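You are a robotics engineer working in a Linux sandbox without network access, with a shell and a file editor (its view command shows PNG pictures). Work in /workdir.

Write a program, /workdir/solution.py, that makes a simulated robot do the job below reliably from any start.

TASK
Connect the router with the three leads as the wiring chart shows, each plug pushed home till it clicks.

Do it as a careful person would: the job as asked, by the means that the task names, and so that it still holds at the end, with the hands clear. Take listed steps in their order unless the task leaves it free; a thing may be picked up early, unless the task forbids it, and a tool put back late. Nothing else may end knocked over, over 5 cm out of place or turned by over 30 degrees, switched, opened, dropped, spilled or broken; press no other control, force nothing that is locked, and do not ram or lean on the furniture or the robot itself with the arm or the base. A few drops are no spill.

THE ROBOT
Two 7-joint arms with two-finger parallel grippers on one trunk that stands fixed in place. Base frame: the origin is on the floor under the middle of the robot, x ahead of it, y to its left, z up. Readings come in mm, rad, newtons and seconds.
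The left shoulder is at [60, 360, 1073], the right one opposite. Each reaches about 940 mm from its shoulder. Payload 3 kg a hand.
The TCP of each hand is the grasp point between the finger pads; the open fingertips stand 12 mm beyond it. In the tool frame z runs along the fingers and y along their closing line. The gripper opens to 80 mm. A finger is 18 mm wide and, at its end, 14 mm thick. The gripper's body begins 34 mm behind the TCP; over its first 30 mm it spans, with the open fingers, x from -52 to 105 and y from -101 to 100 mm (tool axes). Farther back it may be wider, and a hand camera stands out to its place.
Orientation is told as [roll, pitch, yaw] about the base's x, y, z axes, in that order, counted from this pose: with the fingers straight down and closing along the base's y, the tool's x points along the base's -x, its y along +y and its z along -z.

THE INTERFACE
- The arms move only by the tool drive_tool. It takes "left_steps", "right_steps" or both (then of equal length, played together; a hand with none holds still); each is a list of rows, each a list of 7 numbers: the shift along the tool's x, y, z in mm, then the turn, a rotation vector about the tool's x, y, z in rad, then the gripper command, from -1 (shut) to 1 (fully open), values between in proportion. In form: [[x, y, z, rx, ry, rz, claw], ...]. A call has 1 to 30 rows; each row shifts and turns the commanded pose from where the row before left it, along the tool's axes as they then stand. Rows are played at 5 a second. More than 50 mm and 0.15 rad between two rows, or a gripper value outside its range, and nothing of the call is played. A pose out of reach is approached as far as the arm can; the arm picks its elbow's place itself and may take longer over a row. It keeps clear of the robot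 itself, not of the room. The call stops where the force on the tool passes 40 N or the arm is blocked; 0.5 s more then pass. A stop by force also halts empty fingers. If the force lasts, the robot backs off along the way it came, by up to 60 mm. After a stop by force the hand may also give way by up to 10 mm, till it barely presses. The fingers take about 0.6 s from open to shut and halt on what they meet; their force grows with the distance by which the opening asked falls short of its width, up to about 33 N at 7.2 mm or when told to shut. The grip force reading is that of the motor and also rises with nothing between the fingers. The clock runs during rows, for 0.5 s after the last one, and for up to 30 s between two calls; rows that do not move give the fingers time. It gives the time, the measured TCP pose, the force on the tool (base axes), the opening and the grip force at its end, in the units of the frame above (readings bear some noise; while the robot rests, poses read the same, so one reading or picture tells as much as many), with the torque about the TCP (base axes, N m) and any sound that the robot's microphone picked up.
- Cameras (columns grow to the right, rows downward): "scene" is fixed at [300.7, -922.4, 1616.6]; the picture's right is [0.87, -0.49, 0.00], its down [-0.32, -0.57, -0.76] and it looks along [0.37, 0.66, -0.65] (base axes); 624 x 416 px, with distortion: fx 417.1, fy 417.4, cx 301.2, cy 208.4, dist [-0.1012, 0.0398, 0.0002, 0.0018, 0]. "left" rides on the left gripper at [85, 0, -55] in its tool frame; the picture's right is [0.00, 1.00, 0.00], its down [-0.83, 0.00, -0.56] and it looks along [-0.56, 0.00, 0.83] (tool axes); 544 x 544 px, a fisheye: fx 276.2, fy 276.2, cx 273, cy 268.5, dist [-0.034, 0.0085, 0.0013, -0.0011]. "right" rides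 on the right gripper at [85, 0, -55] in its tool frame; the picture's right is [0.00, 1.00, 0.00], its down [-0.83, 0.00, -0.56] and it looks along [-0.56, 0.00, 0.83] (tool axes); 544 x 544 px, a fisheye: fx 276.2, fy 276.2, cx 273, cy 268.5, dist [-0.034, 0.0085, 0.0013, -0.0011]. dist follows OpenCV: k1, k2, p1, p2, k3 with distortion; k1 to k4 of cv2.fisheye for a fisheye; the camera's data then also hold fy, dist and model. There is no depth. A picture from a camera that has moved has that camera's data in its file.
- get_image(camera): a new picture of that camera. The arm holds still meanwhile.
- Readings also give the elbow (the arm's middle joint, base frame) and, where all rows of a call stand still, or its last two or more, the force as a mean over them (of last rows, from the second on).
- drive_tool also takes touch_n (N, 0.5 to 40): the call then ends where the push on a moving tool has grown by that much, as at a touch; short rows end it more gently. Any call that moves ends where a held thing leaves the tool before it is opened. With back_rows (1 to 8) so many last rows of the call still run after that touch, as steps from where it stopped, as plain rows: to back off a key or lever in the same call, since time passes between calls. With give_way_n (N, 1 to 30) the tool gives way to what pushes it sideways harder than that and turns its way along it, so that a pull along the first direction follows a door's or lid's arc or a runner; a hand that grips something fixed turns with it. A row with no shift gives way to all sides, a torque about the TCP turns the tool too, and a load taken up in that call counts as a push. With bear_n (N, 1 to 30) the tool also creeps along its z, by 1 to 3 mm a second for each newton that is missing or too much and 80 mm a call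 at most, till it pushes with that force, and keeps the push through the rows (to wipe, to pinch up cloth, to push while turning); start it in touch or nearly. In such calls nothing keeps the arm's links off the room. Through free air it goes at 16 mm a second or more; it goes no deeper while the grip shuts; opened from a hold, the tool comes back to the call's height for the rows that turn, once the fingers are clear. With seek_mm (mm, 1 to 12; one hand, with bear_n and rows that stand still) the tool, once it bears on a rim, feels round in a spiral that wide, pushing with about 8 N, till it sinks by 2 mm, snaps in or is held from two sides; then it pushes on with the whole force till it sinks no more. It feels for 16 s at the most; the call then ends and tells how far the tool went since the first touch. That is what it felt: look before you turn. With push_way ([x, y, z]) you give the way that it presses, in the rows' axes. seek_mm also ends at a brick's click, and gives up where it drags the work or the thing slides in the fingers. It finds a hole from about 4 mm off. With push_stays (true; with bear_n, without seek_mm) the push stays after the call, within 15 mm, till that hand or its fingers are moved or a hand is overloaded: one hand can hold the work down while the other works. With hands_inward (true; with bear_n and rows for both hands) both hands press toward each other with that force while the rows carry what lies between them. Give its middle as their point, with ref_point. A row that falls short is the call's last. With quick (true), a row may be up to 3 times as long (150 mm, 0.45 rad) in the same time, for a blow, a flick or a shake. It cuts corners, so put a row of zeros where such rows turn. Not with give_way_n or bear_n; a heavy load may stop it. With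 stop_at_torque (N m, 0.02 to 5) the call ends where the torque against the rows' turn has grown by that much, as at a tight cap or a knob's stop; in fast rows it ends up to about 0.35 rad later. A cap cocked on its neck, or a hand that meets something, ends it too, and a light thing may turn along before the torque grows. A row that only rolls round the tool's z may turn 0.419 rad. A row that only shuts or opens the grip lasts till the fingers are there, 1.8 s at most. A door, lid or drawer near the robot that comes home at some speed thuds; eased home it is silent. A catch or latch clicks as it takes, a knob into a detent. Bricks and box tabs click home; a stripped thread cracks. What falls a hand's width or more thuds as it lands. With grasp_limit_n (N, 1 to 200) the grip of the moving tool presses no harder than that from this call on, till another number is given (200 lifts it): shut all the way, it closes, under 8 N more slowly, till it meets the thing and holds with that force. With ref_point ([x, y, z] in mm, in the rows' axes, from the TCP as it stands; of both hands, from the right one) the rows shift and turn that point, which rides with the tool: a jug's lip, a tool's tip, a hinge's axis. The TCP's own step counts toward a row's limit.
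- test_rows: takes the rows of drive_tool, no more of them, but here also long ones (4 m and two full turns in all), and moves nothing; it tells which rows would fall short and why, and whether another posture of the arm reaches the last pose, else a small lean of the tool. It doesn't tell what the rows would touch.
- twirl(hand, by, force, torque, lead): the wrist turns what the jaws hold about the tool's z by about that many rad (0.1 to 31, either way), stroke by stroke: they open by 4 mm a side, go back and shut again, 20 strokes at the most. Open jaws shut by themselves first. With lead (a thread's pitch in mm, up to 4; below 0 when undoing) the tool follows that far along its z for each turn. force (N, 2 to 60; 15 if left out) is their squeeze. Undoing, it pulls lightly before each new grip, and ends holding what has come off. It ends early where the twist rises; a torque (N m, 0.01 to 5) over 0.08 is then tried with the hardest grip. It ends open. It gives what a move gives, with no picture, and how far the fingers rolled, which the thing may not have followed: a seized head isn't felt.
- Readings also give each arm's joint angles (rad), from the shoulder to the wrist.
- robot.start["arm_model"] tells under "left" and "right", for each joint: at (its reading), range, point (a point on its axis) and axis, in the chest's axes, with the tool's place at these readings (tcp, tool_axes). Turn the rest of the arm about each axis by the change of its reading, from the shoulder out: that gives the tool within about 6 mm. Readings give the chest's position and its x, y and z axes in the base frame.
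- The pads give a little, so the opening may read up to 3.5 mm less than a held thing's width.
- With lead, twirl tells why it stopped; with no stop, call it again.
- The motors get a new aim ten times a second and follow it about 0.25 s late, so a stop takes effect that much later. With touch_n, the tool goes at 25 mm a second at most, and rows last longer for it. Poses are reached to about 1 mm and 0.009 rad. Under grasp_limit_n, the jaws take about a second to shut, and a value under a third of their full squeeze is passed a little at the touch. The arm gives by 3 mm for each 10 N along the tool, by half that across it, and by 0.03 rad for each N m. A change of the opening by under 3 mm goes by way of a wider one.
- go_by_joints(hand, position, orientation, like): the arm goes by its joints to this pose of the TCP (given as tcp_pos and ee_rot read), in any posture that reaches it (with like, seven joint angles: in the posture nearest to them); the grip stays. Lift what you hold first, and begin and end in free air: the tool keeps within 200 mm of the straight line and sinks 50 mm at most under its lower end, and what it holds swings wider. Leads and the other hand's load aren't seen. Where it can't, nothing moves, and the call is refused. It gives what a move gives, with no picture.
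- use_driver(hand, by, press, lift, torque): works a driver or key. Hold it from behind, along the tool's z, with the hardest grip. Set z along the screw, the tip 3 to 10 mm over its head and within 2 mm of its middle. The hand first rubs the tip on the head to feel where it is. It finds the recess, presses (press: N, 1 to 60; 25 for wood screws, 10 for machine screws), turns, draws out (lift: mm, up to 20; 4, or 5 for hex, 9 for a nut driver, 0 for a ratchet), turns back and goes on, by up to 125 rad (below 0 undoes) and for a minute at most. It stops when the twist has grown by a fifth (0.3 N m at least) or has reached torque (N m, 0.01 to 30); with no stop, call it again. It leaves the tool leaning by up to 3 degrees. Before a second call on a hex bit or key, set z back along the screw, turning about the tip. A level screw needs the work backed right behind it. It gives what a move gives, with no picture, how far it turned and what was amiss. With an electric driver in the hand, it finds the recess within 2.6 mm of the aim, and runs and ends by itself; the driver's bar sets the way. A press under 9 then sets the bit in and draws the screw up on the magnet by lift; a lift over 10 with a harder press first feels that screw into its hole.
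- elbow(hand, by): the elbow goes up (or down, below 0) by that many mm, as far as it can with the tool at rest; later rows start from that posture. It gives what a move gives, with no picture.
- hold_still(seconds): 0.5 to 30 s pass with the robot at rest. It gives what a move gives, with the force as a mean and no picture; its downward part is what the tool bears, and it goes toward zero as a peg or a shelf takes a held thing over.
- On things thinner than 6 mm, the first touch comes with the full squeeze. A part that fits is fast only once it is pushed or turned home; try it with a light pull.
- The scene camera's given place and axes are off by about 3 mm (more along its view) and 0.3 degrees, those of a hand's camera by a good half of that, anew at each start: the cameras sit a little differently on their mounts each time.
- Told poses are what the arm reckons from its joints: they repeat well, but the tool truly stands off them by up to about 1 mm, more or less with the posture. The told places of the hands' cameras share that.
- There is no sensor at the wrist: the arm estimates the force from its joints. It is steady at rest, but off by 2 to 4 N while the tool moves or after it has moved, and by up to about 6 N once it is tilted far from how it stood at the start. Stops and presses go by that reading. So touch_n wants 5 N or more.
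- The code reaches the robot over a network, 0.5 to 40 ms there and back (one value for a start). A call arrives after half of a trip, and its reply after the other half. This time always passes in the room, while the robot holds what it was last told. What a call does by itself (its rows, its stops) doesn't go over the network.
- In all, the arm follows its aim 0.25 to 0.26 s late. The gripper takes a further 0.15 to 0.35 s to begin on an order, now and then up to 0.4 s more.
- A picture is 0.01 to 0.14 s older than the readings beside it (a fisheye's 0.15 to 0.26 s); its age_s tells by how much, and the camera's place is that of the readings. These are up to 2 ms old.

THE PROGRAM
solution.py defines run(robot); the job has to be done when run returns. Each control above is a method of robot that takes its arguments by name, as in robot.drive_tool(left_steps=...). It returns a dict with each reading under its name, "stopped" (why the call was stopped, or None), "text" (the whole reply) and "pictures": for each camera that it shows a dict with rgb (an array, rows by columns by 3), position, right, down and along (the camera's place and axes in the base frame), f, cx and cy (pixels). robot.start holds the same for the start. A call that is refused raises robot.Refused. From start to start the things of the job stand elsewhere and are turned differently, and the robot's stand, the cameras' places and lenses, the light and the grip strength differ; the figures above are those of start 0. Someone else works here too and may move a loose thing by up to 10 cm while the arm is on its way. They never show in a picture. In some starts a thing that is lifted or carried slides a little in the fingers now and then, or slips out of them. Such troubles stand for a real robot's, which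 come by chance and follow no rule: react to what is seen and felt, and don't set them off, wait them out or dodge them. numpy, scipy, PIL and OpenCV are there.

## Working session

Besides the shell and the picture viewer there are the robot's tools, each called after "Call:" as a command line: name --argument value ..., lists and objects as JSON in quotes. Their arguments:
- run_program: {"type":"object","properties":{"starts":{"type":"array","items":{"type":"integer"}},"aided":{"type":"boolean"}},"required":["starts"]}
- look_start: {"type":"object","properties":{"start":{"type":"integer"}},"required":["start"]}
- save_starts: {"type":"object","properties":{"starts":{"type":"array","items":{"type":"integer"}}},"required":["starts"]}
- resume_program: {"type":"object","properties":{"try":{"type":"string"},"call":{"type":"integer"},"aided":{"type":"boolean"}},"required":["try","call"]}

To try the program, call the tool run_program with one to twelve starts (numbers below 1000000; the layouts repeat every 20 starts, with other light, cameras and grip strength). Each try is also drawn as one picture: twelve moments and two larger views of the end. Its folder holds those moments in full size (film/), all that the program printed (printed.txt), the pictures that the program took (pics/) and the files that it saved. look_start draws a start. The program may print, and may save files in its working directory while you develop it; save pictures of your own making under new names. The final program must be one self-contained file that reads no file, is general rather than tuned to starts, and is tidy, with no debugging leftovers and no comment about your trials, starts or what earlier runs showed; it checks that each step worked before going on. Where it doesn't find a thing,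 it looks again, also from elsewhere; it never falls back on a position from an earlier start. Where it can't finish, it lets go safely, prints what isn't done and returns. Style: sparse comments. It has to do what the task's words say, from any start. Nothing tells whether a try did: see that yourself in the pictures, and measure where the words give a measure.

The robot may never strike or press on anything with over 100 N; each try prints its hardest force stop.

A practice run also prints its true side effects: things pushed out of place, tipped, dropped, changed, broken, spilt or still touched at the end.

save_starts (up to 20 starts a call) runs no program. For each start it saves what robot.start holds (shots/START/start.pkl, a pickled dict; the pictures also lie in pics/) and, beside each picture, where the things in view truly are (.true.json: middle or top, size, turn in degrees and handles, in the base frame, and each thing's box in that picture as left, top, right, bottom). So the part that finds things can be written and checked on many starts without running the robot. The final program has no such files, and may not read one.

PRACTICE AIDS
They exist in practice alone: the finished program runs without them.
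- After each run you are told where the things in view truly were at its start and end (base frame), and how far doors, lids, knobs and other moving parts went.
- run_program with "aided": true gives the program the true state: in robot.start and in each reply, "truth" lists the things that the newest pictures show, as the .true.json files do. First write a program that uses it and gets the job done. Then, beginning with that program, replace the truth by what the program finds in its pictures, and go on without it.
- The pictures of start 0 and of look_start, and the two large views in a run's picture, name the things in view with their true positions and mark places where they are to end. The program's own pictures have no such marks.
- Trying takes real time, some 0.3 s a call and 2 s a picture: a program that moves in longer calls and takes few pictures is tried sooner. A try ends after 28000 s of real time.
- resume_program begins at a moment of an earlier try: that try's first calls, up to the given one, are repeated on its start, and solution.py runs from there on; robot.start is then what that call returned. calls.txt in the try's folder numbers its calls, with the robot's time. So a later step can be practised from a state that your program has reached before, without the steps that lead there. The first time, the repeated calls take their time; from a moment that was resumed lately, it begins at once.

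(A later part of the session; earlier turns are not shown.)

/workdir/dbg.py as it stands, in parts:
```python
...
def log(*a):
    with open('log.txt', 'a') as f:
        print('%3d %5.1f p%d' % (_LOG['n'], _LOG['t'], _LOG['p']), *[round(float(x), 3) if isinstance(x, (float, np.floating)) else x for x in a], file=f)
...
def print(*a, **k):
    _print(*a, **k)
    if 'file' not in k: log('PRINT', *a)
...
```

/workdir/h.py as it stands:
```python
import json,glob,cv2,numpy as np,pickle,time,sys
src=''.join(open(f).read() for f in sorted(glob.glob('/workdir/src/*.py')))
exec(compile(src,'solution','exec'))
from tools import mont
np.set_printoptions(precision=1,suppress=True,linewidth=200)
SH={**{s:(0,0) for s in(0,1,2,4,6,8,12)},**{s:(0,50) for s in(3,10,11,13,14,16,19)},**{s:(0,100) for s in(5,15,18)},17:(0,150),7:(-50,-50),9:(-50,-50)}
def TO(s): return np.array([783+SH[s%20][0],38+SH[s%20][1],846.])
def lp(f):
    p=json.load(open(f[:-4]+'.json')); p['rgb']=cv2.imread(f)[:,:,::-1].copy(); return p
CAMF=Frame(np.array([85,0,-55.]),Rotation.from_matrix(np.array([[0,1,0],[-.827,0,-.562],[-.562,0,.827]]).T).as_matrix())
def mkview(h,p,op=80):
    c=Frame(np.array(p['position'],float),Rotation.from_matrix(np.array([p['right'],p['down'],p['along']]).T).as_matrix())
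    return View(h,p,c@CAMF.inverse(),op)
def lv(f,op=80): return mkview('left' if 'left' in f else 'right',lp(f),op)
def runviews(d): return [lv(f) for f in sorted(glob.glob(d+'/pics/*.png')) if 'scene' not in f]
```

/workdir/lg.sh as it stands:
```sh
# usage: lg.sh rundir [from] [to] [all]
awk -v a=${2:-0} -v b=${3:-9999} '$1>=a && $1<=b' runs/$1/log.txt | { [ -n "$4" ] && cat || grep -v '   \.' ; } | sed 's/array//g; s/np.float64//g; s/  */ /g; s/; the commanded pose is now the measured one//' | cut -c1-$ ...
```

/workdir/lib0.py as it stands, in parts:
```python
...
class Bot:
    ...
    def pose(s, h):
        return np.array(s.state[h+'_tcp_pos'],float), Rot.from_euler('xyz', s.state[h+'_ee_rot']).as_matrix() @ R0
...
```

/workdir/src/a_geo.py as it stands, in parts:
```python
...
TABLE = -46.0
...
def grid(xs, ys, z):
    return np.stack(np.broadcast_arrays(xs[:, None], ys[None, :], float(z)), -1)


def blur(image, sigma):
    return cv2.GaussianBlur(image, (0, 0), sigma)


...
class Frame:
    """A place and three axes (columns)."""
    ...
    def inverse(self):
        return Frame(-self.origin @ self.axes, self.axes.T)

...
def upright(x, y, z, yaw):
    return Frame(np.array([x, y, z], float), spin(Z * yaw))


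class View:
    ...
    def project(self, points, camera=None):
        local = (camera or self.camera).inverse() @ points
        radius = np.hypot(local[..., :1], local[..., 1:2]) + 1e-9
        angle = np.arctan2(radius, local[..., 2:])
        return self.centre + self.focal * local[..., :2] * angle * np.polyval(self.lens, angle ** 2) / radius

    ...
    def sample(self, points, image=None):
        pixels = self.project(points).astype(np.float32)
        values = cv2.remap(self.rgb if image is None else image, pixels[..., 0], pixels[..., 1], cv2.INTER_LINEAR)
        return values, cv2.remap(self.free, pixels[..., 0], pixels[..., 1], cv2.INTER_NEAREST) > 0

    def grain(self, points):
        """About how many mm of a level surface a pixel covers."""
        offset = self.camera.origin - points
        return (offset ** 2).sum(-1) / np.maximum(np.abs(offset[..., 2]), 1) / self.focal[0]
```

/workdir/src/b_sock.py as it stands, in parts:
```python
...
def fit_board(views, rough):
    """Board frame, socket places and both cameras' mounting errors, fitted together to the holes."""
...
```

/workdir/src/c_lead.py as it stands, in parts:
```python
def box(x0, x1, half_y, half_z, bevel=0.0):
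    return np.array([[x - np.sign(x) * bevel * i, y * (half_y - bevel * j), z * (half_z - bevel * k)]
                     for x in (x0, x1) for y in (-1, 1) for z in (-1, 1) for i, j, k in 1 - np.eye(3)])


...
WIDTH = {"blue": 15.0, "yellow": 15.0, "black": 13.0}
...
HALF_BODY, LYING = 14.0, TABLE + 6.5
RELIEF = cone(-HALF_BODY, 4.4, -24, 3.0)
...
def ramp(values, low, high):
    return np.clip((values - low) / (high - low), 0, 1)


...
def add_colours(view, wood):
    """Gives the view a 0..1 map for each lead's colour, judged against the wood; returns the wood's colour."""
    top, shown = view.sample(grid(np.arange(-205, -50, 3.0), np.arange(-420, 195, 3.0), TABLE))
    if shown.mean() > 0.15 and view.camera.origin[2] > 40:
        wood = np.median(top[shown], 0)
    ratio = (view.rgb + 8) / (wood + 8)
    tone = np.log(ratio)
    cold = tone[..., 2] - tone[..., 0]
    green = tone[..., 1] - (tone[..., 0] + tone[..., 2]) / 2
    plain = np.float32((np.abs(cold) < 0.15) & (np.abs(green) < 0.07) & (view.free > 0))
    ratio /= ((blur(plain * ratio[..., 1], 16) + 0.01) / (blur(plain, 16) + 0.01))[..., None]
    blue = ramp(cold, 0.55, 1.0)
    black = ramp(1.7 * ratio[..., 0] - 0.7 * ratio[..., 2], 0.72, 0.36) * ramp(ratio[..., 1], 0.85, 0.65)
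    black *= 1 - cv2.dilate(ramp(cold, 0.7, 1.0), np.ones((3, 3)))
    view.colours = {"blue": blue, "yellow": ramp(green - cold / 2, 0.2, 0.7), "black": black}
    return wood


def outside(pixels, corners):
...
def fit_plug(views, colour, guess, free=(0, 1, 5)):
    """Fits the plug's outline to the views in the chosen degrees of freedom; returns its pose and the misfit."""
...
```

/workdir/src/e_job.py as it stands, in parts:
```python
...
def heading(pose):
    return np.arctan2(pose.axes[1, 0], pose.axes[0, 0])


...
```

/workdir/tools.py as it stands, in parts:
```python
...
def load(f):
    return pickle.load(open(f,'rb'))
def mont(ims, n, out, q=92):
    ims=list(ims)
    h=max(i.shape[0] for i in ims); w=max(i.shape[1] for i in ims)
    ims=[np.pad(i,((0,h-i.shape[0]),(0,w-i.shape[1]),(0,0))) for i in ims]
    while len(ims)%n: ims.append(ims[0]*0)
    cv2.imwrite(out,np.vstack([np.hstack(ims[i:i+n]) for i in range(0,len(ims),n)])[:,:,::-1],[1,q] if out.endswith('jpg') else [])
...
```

View /workdir/start0/pics/000_scene.png

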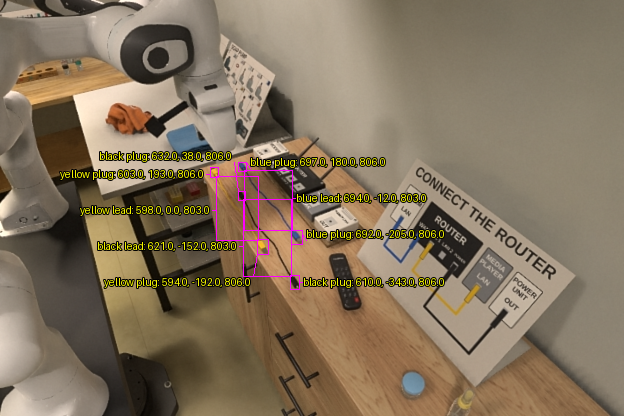

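```bash
cd /workdir && ls runs/010_start24 runs/010_start24/film runs/010_start24/pics | head -80; sh lg.sh 010_start22; cat tools.py
```

```text
runs/010_start24:
calls.txt
film
film.png
log.txt
pics
printed.txt
solution.py

runs/010_start24/film:
00_0s.png
01_12s.png
02_23s.png
03_34s.png
04_46s.png
05_59s.png
06_65s.png
07_79s.png
08_90s.png
09_103s.png
10_115s.png
11_124s.png

runs/010_start24/pics:
000_left.json
000_left.png
000_right.json
000_right.png
000_scene.json
000_scene.png
004_left.json
004_left.png
005_right.json
005_right.png
008_left.json
008_left.png
009_right.json
009_right.png
013_left.json
013_left.png
014_right.json
014_right.png
017_left.json
017_left.png
018_right.json
018_right.png
022_left.json
022_left.png
023_right.json
023_right.png
027_left.json
027_left.png
036_left.json
036_left.png
037_right.json
037_right.png
042_left.json
042_left.png
049_left.json
049_left.png
052_right.json
052_right.png
059_right.json
059_right.png
064_left.json
064_left.png
075_right.json
075_right.png
085_left.json
085_left.png
086_right.json
086_right.png
090_right.json
090_right.png
097_left.json
097_left.png
098_right.json
098_right.png
102_left.json
102_left.png
 16 15.6 p8 board [782.6 37.3 846.6] ((0.21296930092740315), ([4, 4, 2, 2, 4, 4, 4]))
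 20 17.8 p10 leads [('black', np.False_, [([-176.1, 7. ]), ([-179.2, -373.5])]), ('yellow', np.False_, [([-149.8, 151.1]), ([-124.3, -229.3])]), ('blue', np.False_, [([-64.5, 127.1]), ([ -85.7, -254.5])])]
 23 24.0 p11 look left [-176.4 7.4 -39.5] 88.429 0.017 moved [-0.4 0.4 0. ]
 29 30.2 p12 hold left 12.6 [ 0.5 0.3 -1.8] [0. 4.2 0. ] 0.031
 32 32.9 p13 look right [-178.3 -376.6 -39.5] -90.101 0.008 moved [ 0.8 -3.1 0. ]
 38 39.1 p14 hold right 12.6 [-0.1 -0.1 -2.3] [ 0. 2. -0.] 0.029
 42 45.1 p15 hold left 12.6 [ 0. 0.4 -2.2] [ 0. 4.8 -0. ] 0.02
 44 50.5 p15 insert left POWER [-0.5 0.5 0.4] snap
 51 59.2 p16 hold right 12.6 [-1.4 0.3 -5.2] [ 0. 4.4 -0. ] 0.043
 53 64.2 p16 insert right OUT [-0.3 0.1 -0.6] snap
 60 71.4 p18 leads [('yellow', np.False_, [([-149.8, 151. ]), ([-124.1, -229.1])]), ('blue', np.False_, [([-64.7, 127. ]), ([ -85.6, -254.2])])]
 60 71.4 p18 cramped ['right'] {'right': (([-114.7, -214.4, -43. ]), (48.0))} {'right': ([-152. , -229.1, -39.5])}
 63 76.8 p19 look right [-124.3 -228.8 -39.5] -86.248 0.001 moved [-0.2 0.3 0. ]
 70 85.7 p21 leads [('yellow', np.False_, [([-149.8, 150.7]), ([-175.6, -225.2])]), ('blue', np.False_, [([-64.6, 127. ]), ([ -85.4, -254.4])])]
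 73 92.0 p22 look left [-149.7 150.8 -39.5] 93.298 0.016 moved [0.1 0.2 0. ]
 79 98.2 p23 hold left 14.6 [ 0.5 0.8 -4. ] [-0. 3.3 -0. ] 0.004
 82 101.1 p24 look right [-175.9 -230.5 -39.5] -100.932 0.023 moved [-0.3 -5.2 0. ]
 88 107.5 p25 hold right 14.6 [-0.5 0.6 -2.2] [-0. 4.1 -0. ] 0.014
 92 114.3 p26 hold left 14.6 [-0. 0.5 -5.5] [ 0. -0.1 0. ] 0.013
 94 119.9 p26 insert left LAN 1 [-0.2 1.7 0.8] snap
101 128.9 p27 hold right 14.6 [ 0.1 -0. -5.7] [-0. 2.2 0. ] 0.031
103 134.1 p27 insert right media LAN [-0.5 0.6 -0.2] snap
110 141.4 p29 leads [('blue', np.False_, [([-64.6, 127.5]), ([ -85.1, -254.4])])]
110 141.4 p29 cramped ['left', 'right'] {'left': (([-55.1, 112.9, -40. ]), (105.0)), 'right': (([ -73.9, -240.9, -43. ]), (87.0))} {}
113 144.8 p30 look left [-64.6 127.5 -39.5] 86.332 0.006 moved [ 0. -0. 0.]
116 148.4 p31 look right [ -86. -253.6 -39.5] -93.238 0.005 moved [-0.9 0.8 0. ]
123 157.1 p33 leads [('blue', np.False_, [([-176.9, 110.4]), ([-178. , -235.3])])]
126 162.3 p34 look left [-177.1 110.6 -39.5] 123.981 0.003 moved [-0.1 0.2 0. ]
132 168.6 p35 hold left 14.6 [-0.4 0.2 -4.7] [-0. -1.4 -0. ] 0.008
135 171.6 p36 look right [-177.6 -237.7 -39.5] -124.221 0.001 moved [ 0.4 -2.4 0. ]
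141 177.9 p37 hold right 14.6 [-0.5 0.3 -5.9] [-0. -1.5 -0. ] 0.009
145 183.4 p38 hold left 14.6 [-0.4 0.1 -4.6] [-0. 3.5 0. ] 0.007
147 189.2 p38 insert left modem LAN [-0.8 0.3 -0. ] snap
154 199.1 p39 hold right 14.6 [-0.1 0.1 -5.3] [0. 2. 0.] 0.002
156 204.2 p39 insert right WAN [-0.1 0.4 0.4] snap
import pickle, numpy as np, cv2, glob, json
def load(f):
    return pickle.load(open(f,'rb'))
def mont(ims, n, out, q=92):
    ims=list(ims)
    h=max(i.shape[0] for i in ims); w=max(i.shape[1] for i in ims)
    ims=[np.pad(i,((0,h-i.shape[0]),(0,w-i.shape[1]),(0,0))) for i in ims]
    while len(ims)%n: ims.append(ims[0]*0)
    cv2.imwrite(out,np.vstack([np.hstack(ims[i:i+n]) for i in range(0,len(ims),n)])[:,:,::-1],[1,q] if out.endswith('jpg') else [])
def project(p, X):
    X=np.asarray(X,float); d=X-np.asarray(p['position'])
    c=np.stack([d@np.asarray(p['right']),d@np.asarray(p['down']),d@np.asarray(p['along'])],-1)
    k=p['dist']
    if p['model']=='fisheye':
        r=np.hypot(c[...,0],c[...,1])+1e-9; t=np.arctan2(r,c[...,2]); t2=t*t
        s=t*(1+t2*(k[0]+t2*(k[1]+t2*(k[2]+t2*k[3]))))/r
        x,y=c[...,0]*s,c[...,1]*s
    else:
        a,b=c[...,0]/c[...,2],c[...,1]/c[...,2]; r2=a*a+b*b; g=1+r2*(k[0]+r2*(k[1]+r2*k[4]))
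        x=a*g+2*k[2]*a*b+k[3]*(r2+2*a*a); y=b*g+k[2]*(r2+2*b*b)+2*k[3]*a*b
    return np.stack([p['cx']+p['f']*x,p['cy']+p['fy']*y],-1)
def ray(p,uv):
    uv=np.asarray(uv,float); x=(uv[...,0]-p['cx'])/p['f']; y=(uv[...,1]-p['cy'])/p['fy']; k=p['dist']
    if p['model']=='fisheye':
        td=np.hypot(x,y)+1e-12; t=td.copy()
        for _ in range(10):
            t2=t*t; t=td/(1+t2*(k[0]+t2*(k[1]+t2*(k[2]+t2*k[3]))))
        c=np.stack([np.sin(t)*x/td,np.sin(t)*y/td,np.cos(t)],-1)
    else:
        q=cv2.undistortPoints(np.stack([x,y],-1).reshape(-1,1,2),np.eye(3),np.array(k,float)).reshape(uv.shape)
        c=np.concatenate([q,np.ones(q.shape[:-1]+(1,))],-1); c/=np.linalg.norm(c,axis=-1,keepdims=True)
    return c@np.array([p['right'],p['down'],p['along']])
def ortho(p,x0,x1,y0,y1,z,s):
    xs=np.arange(x1,x0,-1/s); ys=np.arange(y1,y0,-1/s)
    X=np.stack(np.broadcast_arrays(xs[:,None],ys[None,:],z),-1)
    uv=project(p,X).astype(np.float32)
    return cv2.remap(p['rgb'],uv[...,0],uv[...,1],cv2.INTER_CUBIC)
def crop(im,u0,v0,u1,v1,s): return cv2.resize(np.ascontiguousarray(im[v0:v1,u0:u1]),None,fx=s,fy=s,interpolation=cv2.INTER_CUBIC)
def grid(im,x1,y1,s,step=10):
    im=im.copy()
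    for x in range(int(x1//step*step),int(x1-im.shape[0]/s),-step):
        v=int((x1-x)*s); cv2.line(im,(0,v),(12,v),(255,0,0),1); cv2.putText(im,str(x),(14,v+4),0,0.4,(255,0,0),1)
    for y in range(int(y1//step*step),int(y1-im.shape[1]/s),-step):
        u=int((y1-y)*s); cv2.line(im,(u,0),(u,12),(255,0,0),1); cv2.putText(im,str(y),(u-12,24),0,0.4,(255,0,0),1)
    return im
```

```bash
cd /workdir && sh lg.sh 010_start21 | grep -v hold | head -30; sh lg.sh 010_start28 | head -12; sh lg.sh 010_start31 | head -8
cat > t14.py <<'E'
from h import *
# top-down sketches of all layouts from the truth
ims=[]
for s in range(20):
    f=glob.glob(f'shots/{s}/pics/*left.png')[0]; g=f.replace('left','right')
    vs=[lv(f),lv(g)]
    o=TO(s)
    pts=grid(np.arange(30,-250,-1.0),np.arange(240,-460,-1.0),TABLE+4)+o
    tot=0;acc=0
    for v in vs:
        c,m=v.sample(pts); w=(m/v.grain(pts)**8)[...,None]; acc=acc+c*w; tot=tot+w
    im=np.uint8(np.clip(acc/(tot+1e-20),0,255)); im=cv2.resize(im,None,fx=.7,fy=.7,interpolation=cv2.INTER_AREA)
    cv2.putText(im,str(s),(5,20),0,0.7,(255,0,0),2); ims.append(im)
mont(ims,3,'v/layouts.jpg')
E
python3 t14.py
```

```text
 16 17.3 p8 board [782.9 37.1 846. ] ((0.21150092610852683), ([4, 4, 3, 2, 3, 4, 4]))
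 20 19.4 p10 leads [('black', np.False_, [([-152.5, 63.2]), ([-136.8, -307.6])]), ('yellow', np.True_, [([-116.3, 148.7]), ([-117.1, -230.8])]), ('blue', np.True_, [([-181.3, 146. ]), ([ -75.7, -218. ])])]
 20 19.4 p10 cramped ['left'] {} {'left': ([-200. , 47.2, -39.5])}
 23 25.5 p11 look left [-153.7 61.8 -39.5] 72.541 0.077 moved [-1.3 -1.3 0. ]
 32 36.8 p13 leads [('black', np.False_, [([-199. , 48.2]), ([-133.4, -324. ])]), ('blue', np.False_, [([-181.4, 146.9]), ([ -75.7, -218.1])]), ('yellow', np.True_, [([-116.4, 148.6]), ([-117.2, -230.5])])]
 35 43.1 p14 look left [-199.3 48.7 -39.5] 88.865 0.044 moved [-0.4 0.5 0. ]
 44 51.9 p16 look right [-131.9 -328.9 -39.5] -71.544 0.011 moved [ 1.5 -4.8 0. ]
 56 70.4 p18 insert left POWER [-0.9 0.7 1.1] snap
 65 84.0 p19 insert right OUT [0.4 0.4 0.3] snap
 72 91.2 p21 leads [('blue', np.False_, [([-181.2, 147.4]), ([ -75.6, -218.3])]), ('yellow', np.True_, [([-116.4, 149.1]), ([-117.1, -230.7])])]
 72 91.2 p21 cramped ['right'] {} {}
 72 91.2 p21 clearing yellow right
 75 96.6 p22 look right [-117.5 -230.2 -39.5] -82.11 0.003 moved [-0.4 0.5 0. ]
 82 106.0 p24 leads [('blue', np.False_, [([-181.3, 147.3]), ([ -75.8, -218.4])]), ('yellow', np.True_, [([-116.5, 148.8]), ([-209.8, -218.4])])]
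 82 106.0 p24 cramped ['right'] {'right': (([ -68.2, -202.7, -43. ]), (96.0))} {}
 85 111.3 p25 look right [ -76.3 -217.8 -39.5] -79.985 0.003 moved [-0.4 0.6 0. ]
 92 120.6 p27 leads [('blue', np.False_, [([-179.7, 147.8]), ([-180.3, -223.1])]), ('yellow', np.True_, [([-116.3, 148.5]), ([-209.7, -218.5])])]
 92 120.6 p27 cramped ['right'] {} {}
 92 120.6 p27 PRINT trouble: no room at all
 16 15.8 p8 board [783.1 37.2 846.4] ((0.2225226915660243), ([4, 4, 3, 2, 3, 4, 4]))
 20 17.9 p10 leads [('black', np.False_, [([-178.6, 135.1]), ([-188.5, -247.8])]), ('yellow', np.False_, [([-146.3, 145.2]), ([-117.7, -235.7])]), ('blue', np.False_, [([-91.3, 104.4]), ([ -71.9, -277.1])])]
 20 17.9 p10 cramped ['left'] {'left': (([-174., 90., -44.]), (15.0))} {}
 23 22.7 p11 look left [-179.3 134.7 -39.5] 87.563 0.159 moved [-0.7 -0.4 0. ]
 23 22.7 p11 PRINT trouble: the black plug is no longer where it was
 28 27.1 p13 leads [('black', np.False_, [([-178.5, 135.4]), ([-188.4, -247.7])]), ('yellow', np.False_, [([-146.3, 145.3]), ([-117.6, -235.7])]), ('blue', np.False_, [([-91.2, 104.7]), ([ -71.8, -277.1])])]
 28 27.1 p13 cramped ['left'] {'left': (([-173., 90., -44.]), (15.0))} {}
 31 32.0 p14 look left [-178.7 135.1 -39.5] 87.135 0.189 moved [-0.2 -0.3 0. ]
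 31 32.0 p14 PRINT trouble: the black plug is no longer where it was
 36 36.4 p16 leads [('black', np.False_, [([-178.6, 135.2]), ([-188.2, -247.8])]), ('yellow', np.False_, [([-146.3, 145. ]), ([-117.3, -235.7])]), ('blue', np.False_, [([-91.3, 104.3]), ([ -71.5, -277.2])])]
 36 36.4 p16 cramped ['left'] {'left': (([-174., 90., -44.]), (15.0))} {}
 39 41.2 p17 look left [-179. 135. -39.5] 86.81 0.221 moved [-0.4 -0.2 0. ]
 16 16.6 p8 board [783.1 87.9 846.5] ((0.18445175815415252), ([4, 4, 3, 2, 3, 4, 4]))
 20 19.5 p10 leads [('black', np.False_, [([-181.8, 76.1]), ([-168.5, -305.3])]), ('yellow', np.False_, [([-109.4, 168.3]), ([-136.1, -209.3])]), ('blue', np.True_, [([-188.7, 152.5]), ([ -85.1, -208.7])])]
 20 19.5 p10 cramped ['left'] {} {'left': ([-200. , 68.1, -39.5])}
 23 25.5 p11 look left [-181.9 76.1 -39.5] 91.521 0.12 moved [-0.1 0. 0. ]
 23 25.5 p11 PRINT trouble: the black plug is no longer where it was
 28 31.2 p13 leads [('black', np.False_, [([-181.7, 76. ]), ([-168.3, -305.2])]), ('yellow', np.False_, [([-109.3, 168.3]), ([-135.8, -209. ])]), ('blue', np.True_, [([-188.6, 152.4]), ([ -84.7, -208.5])])]
 28 31.2 p13 cramped ['left'] {} {'left': ([-200. , 68. , -39.5])}
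 31 37.4 p14 look left [-181.9 75.8 -39.5] 92.102 0.133 moved [-0.3 -0.3 0. ]
```

View /workdir/v/layouts.jpg

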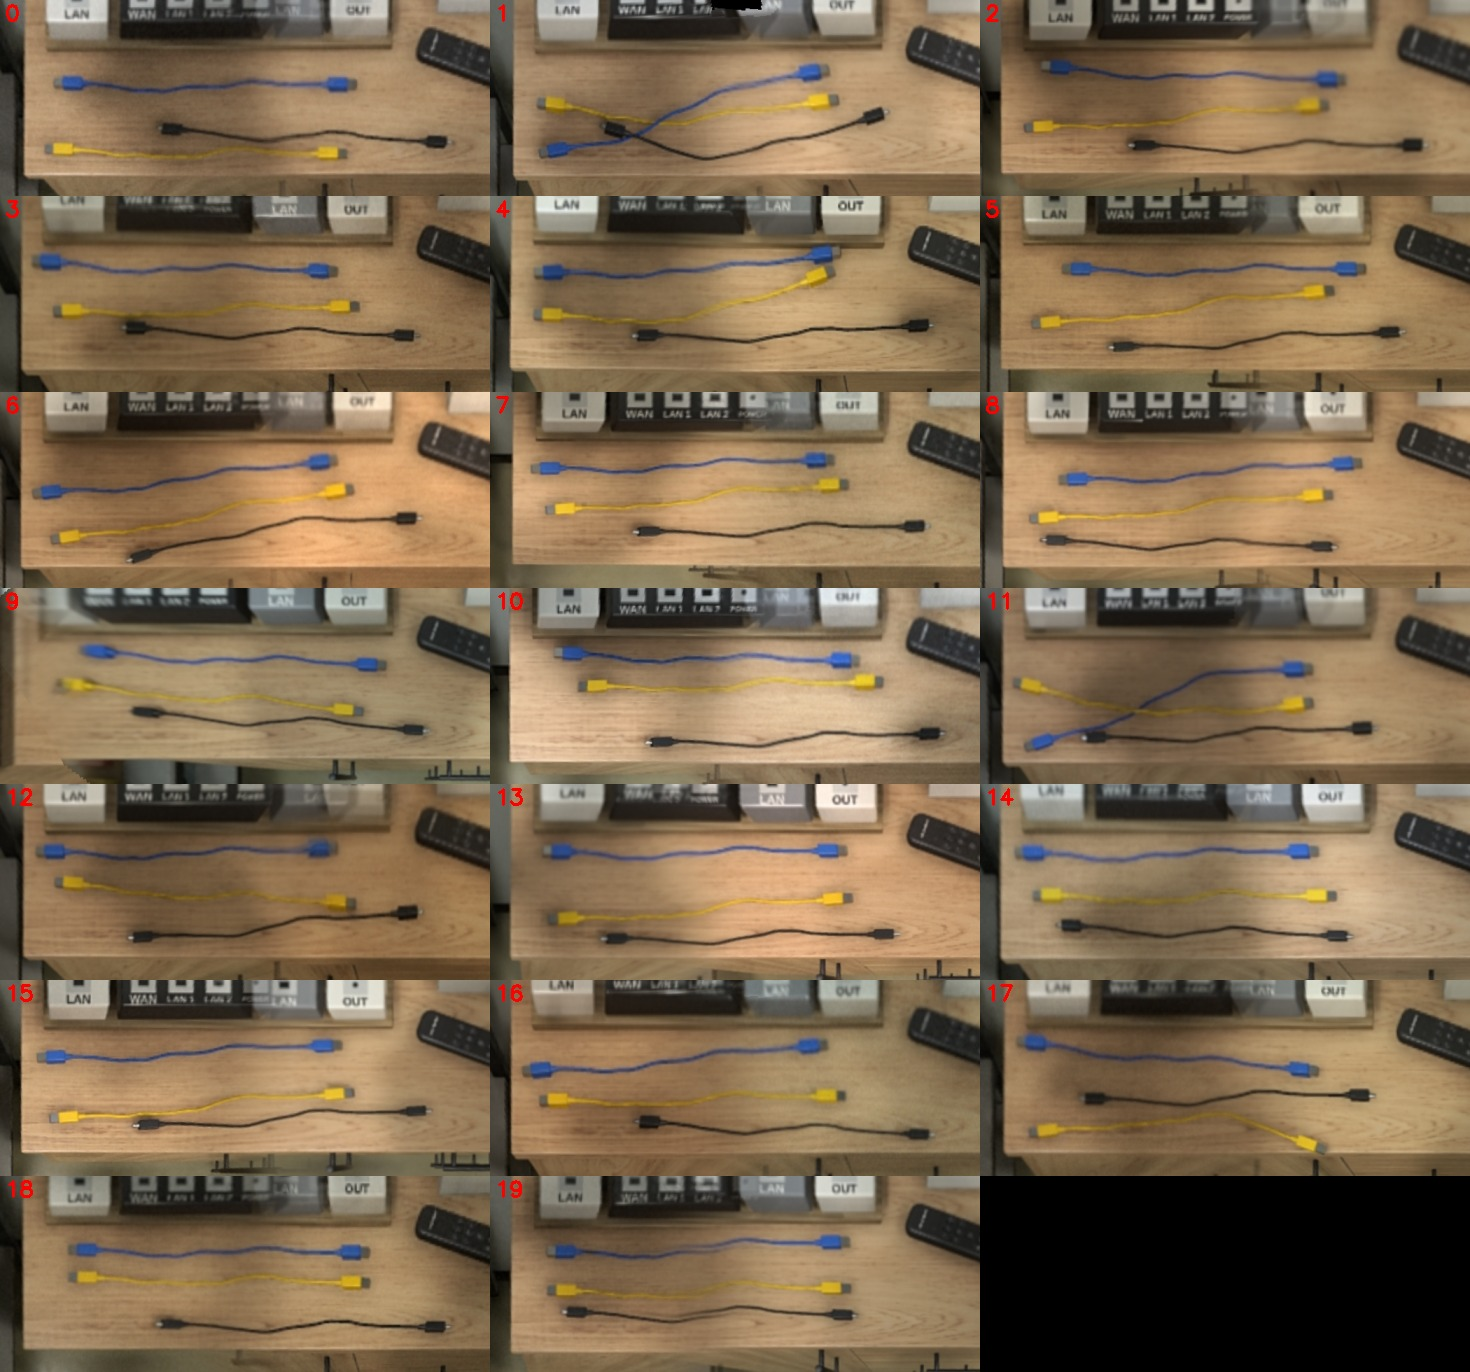

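```bash
cd /workdir && cat >> h.py <<'E'
import re
def pic(d,n):
    fs=[f for f in sorted(glob.glob(f'runs/{d}/pics/*.png')) if not f.split('/')[-1].startswith('000_')]
    return fs[n-1]
def calib(d):
    import os
    c=f'v/cal_{d}.pkl'
    if not os.path.exists(c):
        vs=[lv(pic(d,n)) for n in range(1,9)]
        s=int(d.split('start')[1]); b,m,hs=fit_board(vs,upright(*TO(s),0))
        pickle.dump((b.origin,b.axes,{k:(x.origin,x.axes) for k,x in m.items()},hs),open(c,'wb'))
    o,a,m,hs=pickle.load(open(c,'rb'))
    return Frame(o,a),{k:Frame(*x) for k,x in m.items()},hs
_W={}
def bview(d,n,op=80):
    b,m,hs=calib(d); v=lv(pic(d,n),op); v.camera=b.inverse()@v.told@m[v.hand]
    if d not in _W:
        _W[d]={}
        for k in (9,10): bview(d,k)
    _W[d][v.hand]=add_colours(v,_W[d].get(v.hand)); v.tool=v.camera@CAMF.inverse()
    return v
def overlay(v,colour,pose,r=70,s=3):
    c=v.project(pose.origin).astype(int); u0,v0=np.clip(c-r,0,544-2*r)
    a=np.uint8(v.rgb[v0:v0+2*r,u0:u0+2*r]); b=np.uint8(255*(v.colours[colour]*(0.4+0.6*v.free))[v0:v0+2*r,u0:u0+2*r])
    out=[]
    for im in (a,np.dstack([b]*3)):
        im=cv2.resize(im,None,fx=s,fy=s,interpolation=cv2.INTER_CUBIC)
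        for part in (box(-14,14,WIDTH[colour]/2,6.5),RELIEF):
            p=((v.project(pose@part)-[u0,v0]+0.5)*s).astype(np.int32); cv2.polylines(im,[cv2.convexHull(p)],True,(255,0,0),1)
        out.append(im)
    return out
E
cat > t15.py <<'E'
from h import *
ims=[]
for d,n,op,g in (('010_start28',11,0,(-178.6,135.1,87.5)),('010_start28',17,0,(-178.6,135.1,87.5)),('010_start31',11,23,(-181.8,76.1,91.5)),('010_start21',11,23,(-152.5,63.2,72))):
    v=bview(d,n,op); p,m=fit_plug([v],'black',upright(g[0],g[1],LYING,np.radians(g[2]))); print(d,p.origin,m)
    ims+=overlay(v,'black',p,60,3)
mont(ims,4,'v/a.jpg')
E
python3 t15.py
```

```text
010_start28 [-179.3  134.8  -39.5] 0.16065781151170144
010_start28 [-179.   135.1  -39.5] 0.21970174333123293
010_start31 [-181.9   76.1  -39.5] 0.11904065516232816
010_start21 [-153.7   61.9  -39.5] 0.07680857398035129
```

View /workdir/v/a.jpg

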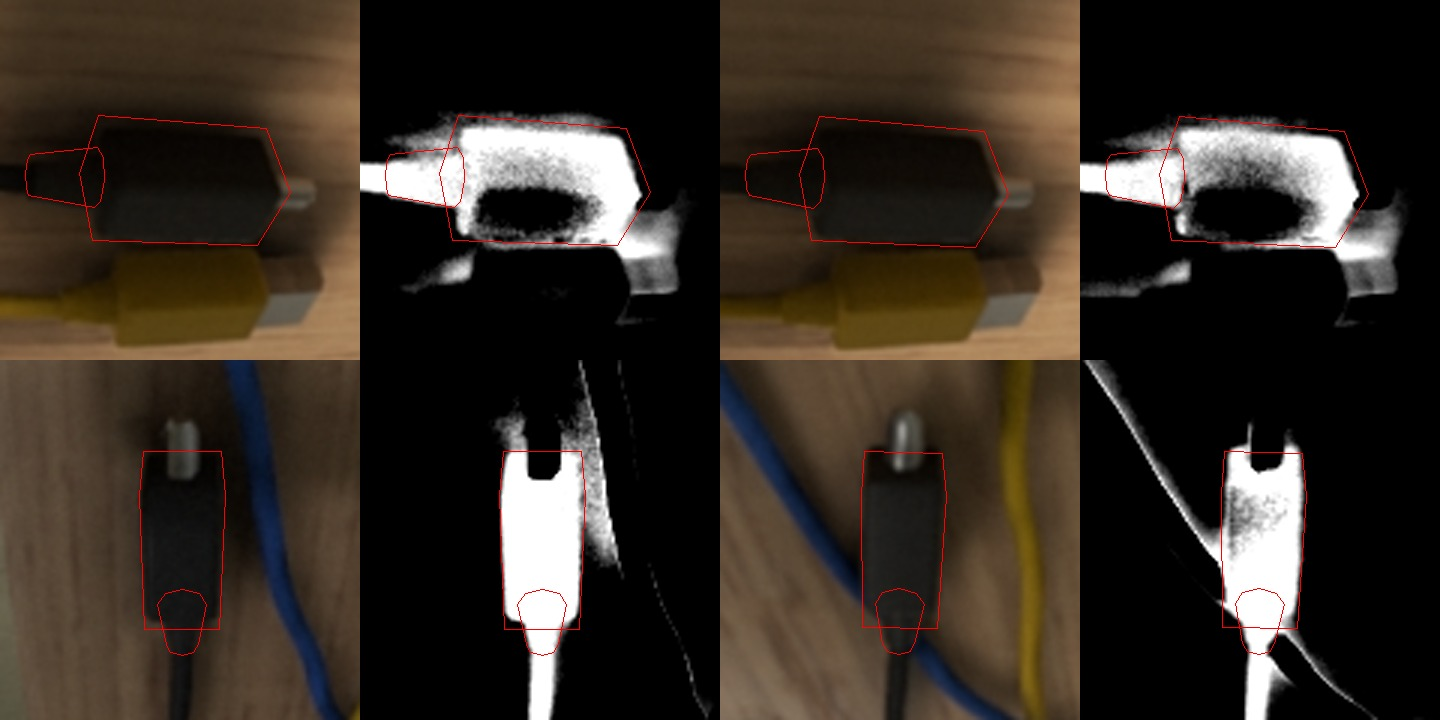

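```bash
cd /workdir && cat > t16.py <<'E'
from h import *
import os,h as H
cases=[]
for d in sorted(os.listdir('runs')):
    if d[:3] not in('009','010'): continue
    col=None; seen=0
    for l in open(f'runs/{d}/log.txt'):
        m=re.search(r"leads \[\('(\w+)'",l)
        if m: col=m.group(1)
        m=re.search(r"p(\d+) look (\w+) \[(.*?)\] (\S+) (\S+)",l)
        if m and col=='black' and seen<3:
            seen+=1; p=[float(x) for x in m.group(3).split()]
            cases.append((d,int(m.group(1)),upright(p[0],p[1],LYING,np.radians(float(m.group(4)))),float(m.group(5))))
ims=[];ms=[]
for d,n,g,m0 in cases:
    v=bview(d,n,23); p,m=fit_plug([v],'black',g); ms.append(m)
    print(d,n,(p.origin-g.origin)[:2],'%.1f'%np.degrees(heading(p)-heading(g)),m0,'%.3f'%m)
    ims+=overlay(v,'black',p,55,1.5)
print(np.mean(ms),np.max(ms))
mont(ims,10,'v/a.jpg')
E
python3 - <<'E'
s=open('/workdir/src/c_lead.py').read()
old=s[s.index("    plain = np.float32"):s.index("    view.colours = ")]
new='''    plain = np.float32((np.abs(cold) < 0.15) & (np.abs(green) < 0.07) & (view.free > 0))
    light = 1.0
    for sigma, trust in ((45, 0.01), (16, 0.25)):
        light = (blur(plain * ratio[..., 1], sigma) + trust * light) / (blur(plain, sigma) + trust)
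    ratio /= light[..., None]
    blue = ramp(cold, 0.55, 1.0)
    black = ramp(1.7 * ratio[..., 0] - 0.7 * ratio[..., 2], 0.72, 0.36) * ramp(ratio[..., 1], 0.85, 0.65)
    black *= ramp(blur(cold, 0.8), 0.0, 0.2) * (1 - cv2.dilate(ramp(cold, 0.7, 1.0), np.ones((3, 3))))
'''
open('/workdir/src/c_lead.py','w').write(s.replace(old,new))
E
python3 t16.py
```

```text
010_start21 11 [-1.1 -3. ] 0.4 0.077 0.060
010_start21 14 [-0.1  0. ] 0.1 0.044 0.025
010_start21 16 [-0.1  0.1] -0.4 0.011 0.002
010_start22 11 [-0.   0.1] 0.4 0.017 0.005
010_start22 13 [-0.1  0. ] -0.4 0.008 0.002
010_start23 11 [-0.1 -2. ] -0.5 0.034 0.047
010_start23 14 [0.1 0.1] 1.5 0.069 0.016
010_start23 16 [-0. -0.] -0.1 0.001 0.002
010_start24 11 [ 0.1 -2.6] -0.4 0.042 0.047
010_start24 14 [-0.1  0. ] 0.3 0.027 0.017
010_start24 16 [-0.1  0.1] -0.2 0.012 0.005
010_start25 11 [-0.   0.1] 0.6 0.044 0.013
010_start25 13 [-0.1 -0.1] -0.4 0.003 0.004
010_start26 11 [-0. -0.] 0.2 0.008 0.007
010_start26 13 [-0.2 -0. ] -0.1 0.012 0.004
010_start28 11 [1.9 0.9] -2.3 0.159 0.042
010_start28 14 [1.8 0.9] -1.8 0.189 0.071
010_start28 17 [2.  0.9] -2.8 0.221 0.143
010_start29 11 [-0.3 -3.5] 0.0 0.039 0.048
010_start29 14 [-0.1  0.1] -0.1 0.039 0.015
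010_start29 16 [-0.1 -0. ] 0.0 0.015 0.005
010_start30 11 [-0.  0.] 0.2 0.025 0.003
010_start30 13 [-0.  -0.1] -0.2 0.003 0.002
010_start31 11 [ 0.1 -1.7] -0.3 0.12 0.048
010_start31 14 [ 0.1 -1.6] -0.8 0.133 0.054
010_start31 17 [ 0.1 -1.6] -0.2 0.127 0.057
010_start32 11 [-0.2  0.1] -0.1 0.035 0.007
010_start32 13 [-0.1  0. ] 0.0 0.023 0.004
010_start33 11 [ 0.  -3.3] -0.5 0.037 0.045
010_start33 14 [0.1 0.1] 0.6 0.069 0.014
010_start33 16 [-0. -0.] 0.0 0.002 0.002
0.026324496325689086 0.1432677426486845
```

View /workdir/v/a.jpg

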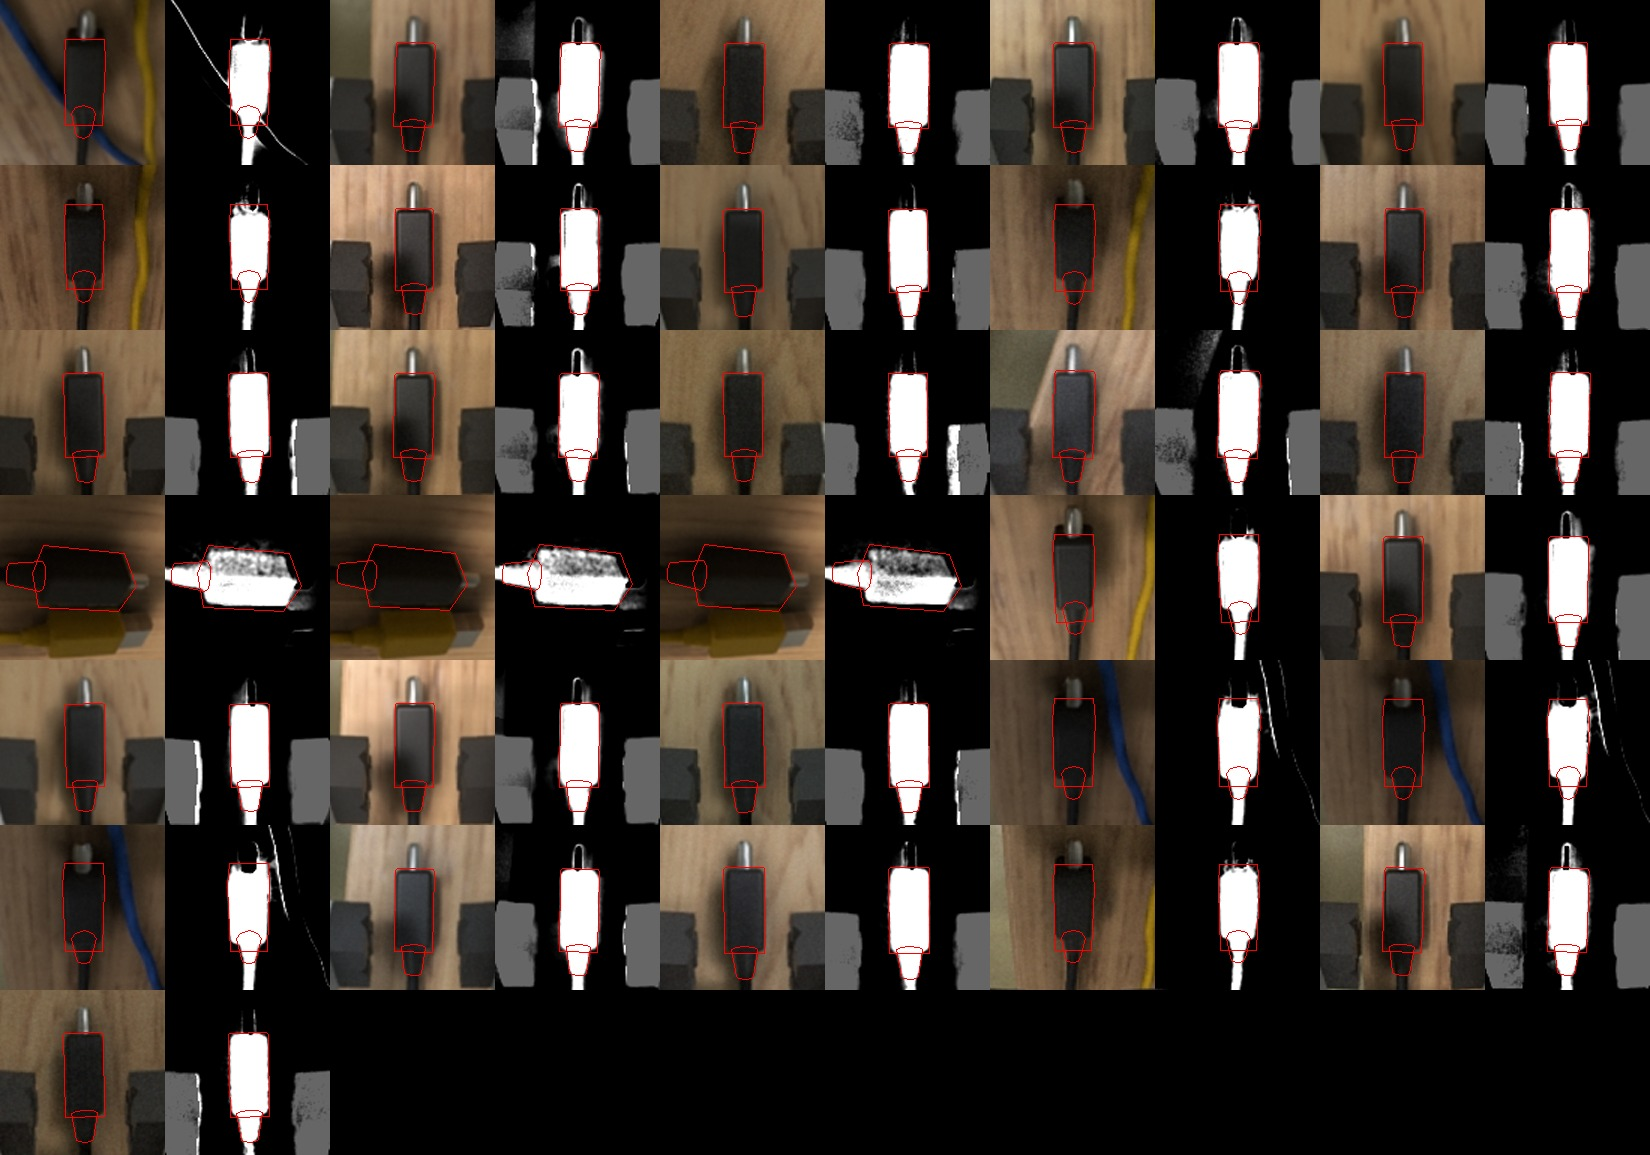

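```bash
cd /workdir && sed -i 's/black \*= ramp(blur(cold, 0.8), 0.0, 0.2) \* (1 - cv2.dilate(ramp(cold, 0.7, 1.0), np.ones((3, 3))))/black *= 1 - cv2.dilate(ramp(cold, 0.7, 1.0), np.ones((3, 3)))/' src/c_lead.py && python3 t16.py | awk '{printf "%s | ", $0} NR%2==0 {print ""}'; echo; cat t13.py
```

```text
010_start21 11 [0.  0.1] -0.0 0.077 0.067 | 010_start21 14 [-0.1 -0.1] -0.3 0.044 0.078 | 
010_start21 16 [0.1 0.1] -0.2 0.011 0.033 | 010_start22 11 [-0.1 -0.1] -0.4 0.017 0.059 | 
010_start22 13 [0.  0.1] -0.2 0.008 0.022 | 010_start23 11 [0.1 0.5] -0.2 0.034 0.029 | 
010_start23 14 [-0.  -0.1] -0.6 0.069 0.105 | 010_start23 16 [ 0.  -0.1] -0.1 0.001 0.002 | 
010_start24 11 [0.  0.6] -0.2 0.042 0.036 | 010_start24 14 [ 0.  -0.1] -0.2 0.027 0.056 | 
010_start24 16 [ 0.1 -0. ] -0.1 0.012 0.021 | 010_start25 11 [-0.1 -0.2] -0.6 0.044 0.095 | 
010_start25 13 [0. 0.] -0.2 0.003 0.002 | 010_start26 11 [ 0.1 -0.1] -0.2 0.008 0.009 | 
010_start26 13 [-0.  0.] -0.1 0.012 0.030 | 010_start28 11 [0.6 0.3] -0.9 0.159 0.107 | 
010_start28 14 [0.7 0.3] -0.7 0.189 0.101 | 010_start28 17 [0.6 0.2] -0.9 0.221 0.079 | 
010_start29 11 [0.1 0.2] -0.1 0.039 0.040 | 010_start29 14 [-0.1 -0.1] -0.6 0.039 0.068 | 
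010_start29 16 [0.1 0. ] -0.1 0.015 0.030 | 010_start30 11 [-0.  -0.1] -0.3 0.025 0.073 | 
010_start30 13 [ 0.  -0.1] -0.1 0.003 0.008 | 010_start31 11 [0.2 0.7] -0.7 0.12 0.150 | 
010_start31 14 [0.2 0.5] -1.0 0.133 0.156 | 010_start31 17 [0.2 0.2] -0.7 0.127 0.145 | 
010_start32 11 [-0. -0.] -0.2 0.035 0.051 | 010_start32 13 [0.  0.1] -0.1 0.023 0.043 | 
010_start33 11 [0.1 0.3] -0.1 0.037 0.038 | 010_start33 14 [-0.  -0.1] -0.4 0.069 0.104 | 
010_start33 16 [ 0. -0.] -0.0 0.002 0.003 | 0.05935914072219738 0.15611061552185548 | 

from h import *
log=print
for s in (1,4,9,10,11,17):
    V,b=pickle.load(open(f'v/V{s}.pkl','rb'))
    for v in V[:2]: add_colours(v,None)
    maps=colour_maps(V[:2])
    for c in CHART:
        t=time.time();L=find_lead(V[:2],maps,c); P=Planner(L,{'POWER','OUT'} if c!='black' else set())
        print(s,c,L.covered,[(h,(k:=P.stroke(h)) and (k[0].origin,k[1]),(k:=P.place(h)) and k.origin) for h in P.cramped()],round(time.time()-t,1))
```

```bash
cd /workdir && cp src/c_lead.py /tmp/c0.py; for g in "0.6 + 0.4 * ramp(cold, -0.05, 0.15)" "0.65 + 0.35 * ramp(cold, 0, 0.2)" "ramp(cold, -0.2, 0.1)"; do sed "s/black \*= 1 - cv2.dilate(ramp(cold, 0.7, 1.0), np.ones((3, 3)))/black *= ($g) * (1 - cv2.dilate(ramp(cold, 0.7, 1.0), np.ones((3, 3))))/" /tmp/c0.py > src/c_lead.py; echo "$g"; python3 t16.py | grep -E ' 11 |start28|start31|^0\.' | awk '{printf "%s | ", $0} NR%3==0 {print ""}'; echo; done; cp /tmp/c0.py src/c_lead.py
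```

```text
0.6 + 0.4 * ramp(cold, -0.05, 0.15)
010_start21 11 [-0.5 -1.3] 0.0 0.077 0.065 | 010_start22 11 [-0. -0.] -0.1 0.017 0.023 | 010_start23 11 [ 0.  -0.1] -0.2 0.034 0.023 | 
010_start24 11 [ 0.1 -0.4] -0.2 0.042 0.035 | 010_start25 11 [-0.  -0.1] -0.0 0.044 0.043 | 010_start26 11 [ 0. -0.] -0.1 0.008 0.005 | 
010_start28 11 [1.2 0.6] -1.6 0.159 0.050 | 010_start28 14 [1.3 0.6] -1.6 0.189 0.053 | 010_start28 17 [1.1 0.5] -1.5 0.221 0.034 | 
010_start29 11 [-0.1 -1.2] -0.0 0.039 0.042 | 010_start30 11 [ 0. -0.] -0.2 0.025 0.028 | 010_start31 11 [ 0.1 -0.1] -0.5 0.12 0.108 | 
010_start31 14 [ 0.2 -0.4] -0.8 0.133 0.129 | 010_start31 17 [ 0.1 -0.3] -0.4 0.127 0.123 | 010_start32 11 [-0.1 -0. ] -0.2 0.035 0.025 | 
010_start33 11 [ 0.1 -0.8] -0.2 0.037 0.033 | 0.036213186836315664 0.1293517406962785 | 
0.65 + 0.35 * ramp(cold, 0, 0.2)
010_start21 11 [-0.5 -1.4] 0.1 0.077 0.063 | 010_start22 11 [-0.1 -0.1] -0.1 0.017 0.014 | 010_start23 11 [ 0.  -0.1] -0.2 0.034 0.021 | 
010_start24 11 [ 0.1 -0.4] -0.2 0.042 0.036 | 010_start25 11 [-0.  -0.1] -0.0 0.044 0.034 | 010_start26 11 [ 0. -0.] -0.0 0.008 0.005 | 
010_start28 11 [1.3 0.6] -1.9 0.159 0.044 | 010_start28 14 [1.4 0.7] -1.8 0.189 0.047 | 010_start28 17 [1.3 0.6] -1.9 0.221 0.033 | 
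010_start29 11 [-0.1 -1.1] -0.1 0.039 0.041 | 010_start30 11 [ 0. -0.] -0.1 0.025 0.019 | 010_start31 11 [ 0.1 -0.2] -0.5 0.12 0.112 | 
010_start31 14 [ 0.2 -0.5] -0.8 0.133 0.131 | 010_start31 17 [ 0.1 -0.4] -0.4 0.127 0.123 | 010_start32 11 [-0.1 -0. ] -0.1 0.035 0.013 | 
010_start33 11 [ 0.1 -0.8] -0.2 0.037 0.036 | 0.03296289440662397 0.13081570996978853 | 
ramp(cold, -0.2, 0.1)
010_start21 11 [-0.6 -1.7] 0.0 0.077 0.062 | 010_start22 11 [-0. -0.] -0.1 0.017 0.030 | 010_start23 11 [-0.  -0.8] -0.2 0.034 0.032 | 
010_start24 11 [ 0.1 -0.7] -0.2 0.042 0.040 | 010_start25 11 [-0.  -0.1] -0.1 0.044 0.046 | 010_start26 11 [ 0. -0.] -0.1 0.008 0.006 | 
010_start28 11 [1.1 0.5] -1.5 0.159 0.051 | 010_start28 14 [1.2 0.4] -1.5 0.189 0.052 | 010_start28 17 [1.  0.4] -1.3 0.221 0.037 | 
010_start29 11 [-0.1 -2.3] 0.1 0.039 0.039 | 010_start30 11 [ 0. -0.] -0.2 0.025 0.032 | 010_start31 11 [ 0.1 -0.2] -0.5 0.12 0.090 | 
010_start31 14 [ 0.2 -0.5] -0.8 0.133 0.110 | 010_start31 17 [ 0.2 -0.5] -0.5 0.127 0.108 | 010_start32 11 [-0.1 -0. ] -0.2 0.035 0.032 | 
010_start33 11 [ 0.1 -1.4] -0.4 0.037 0.036 | 0.036292225946138866 0.10966767371601209 | 
```

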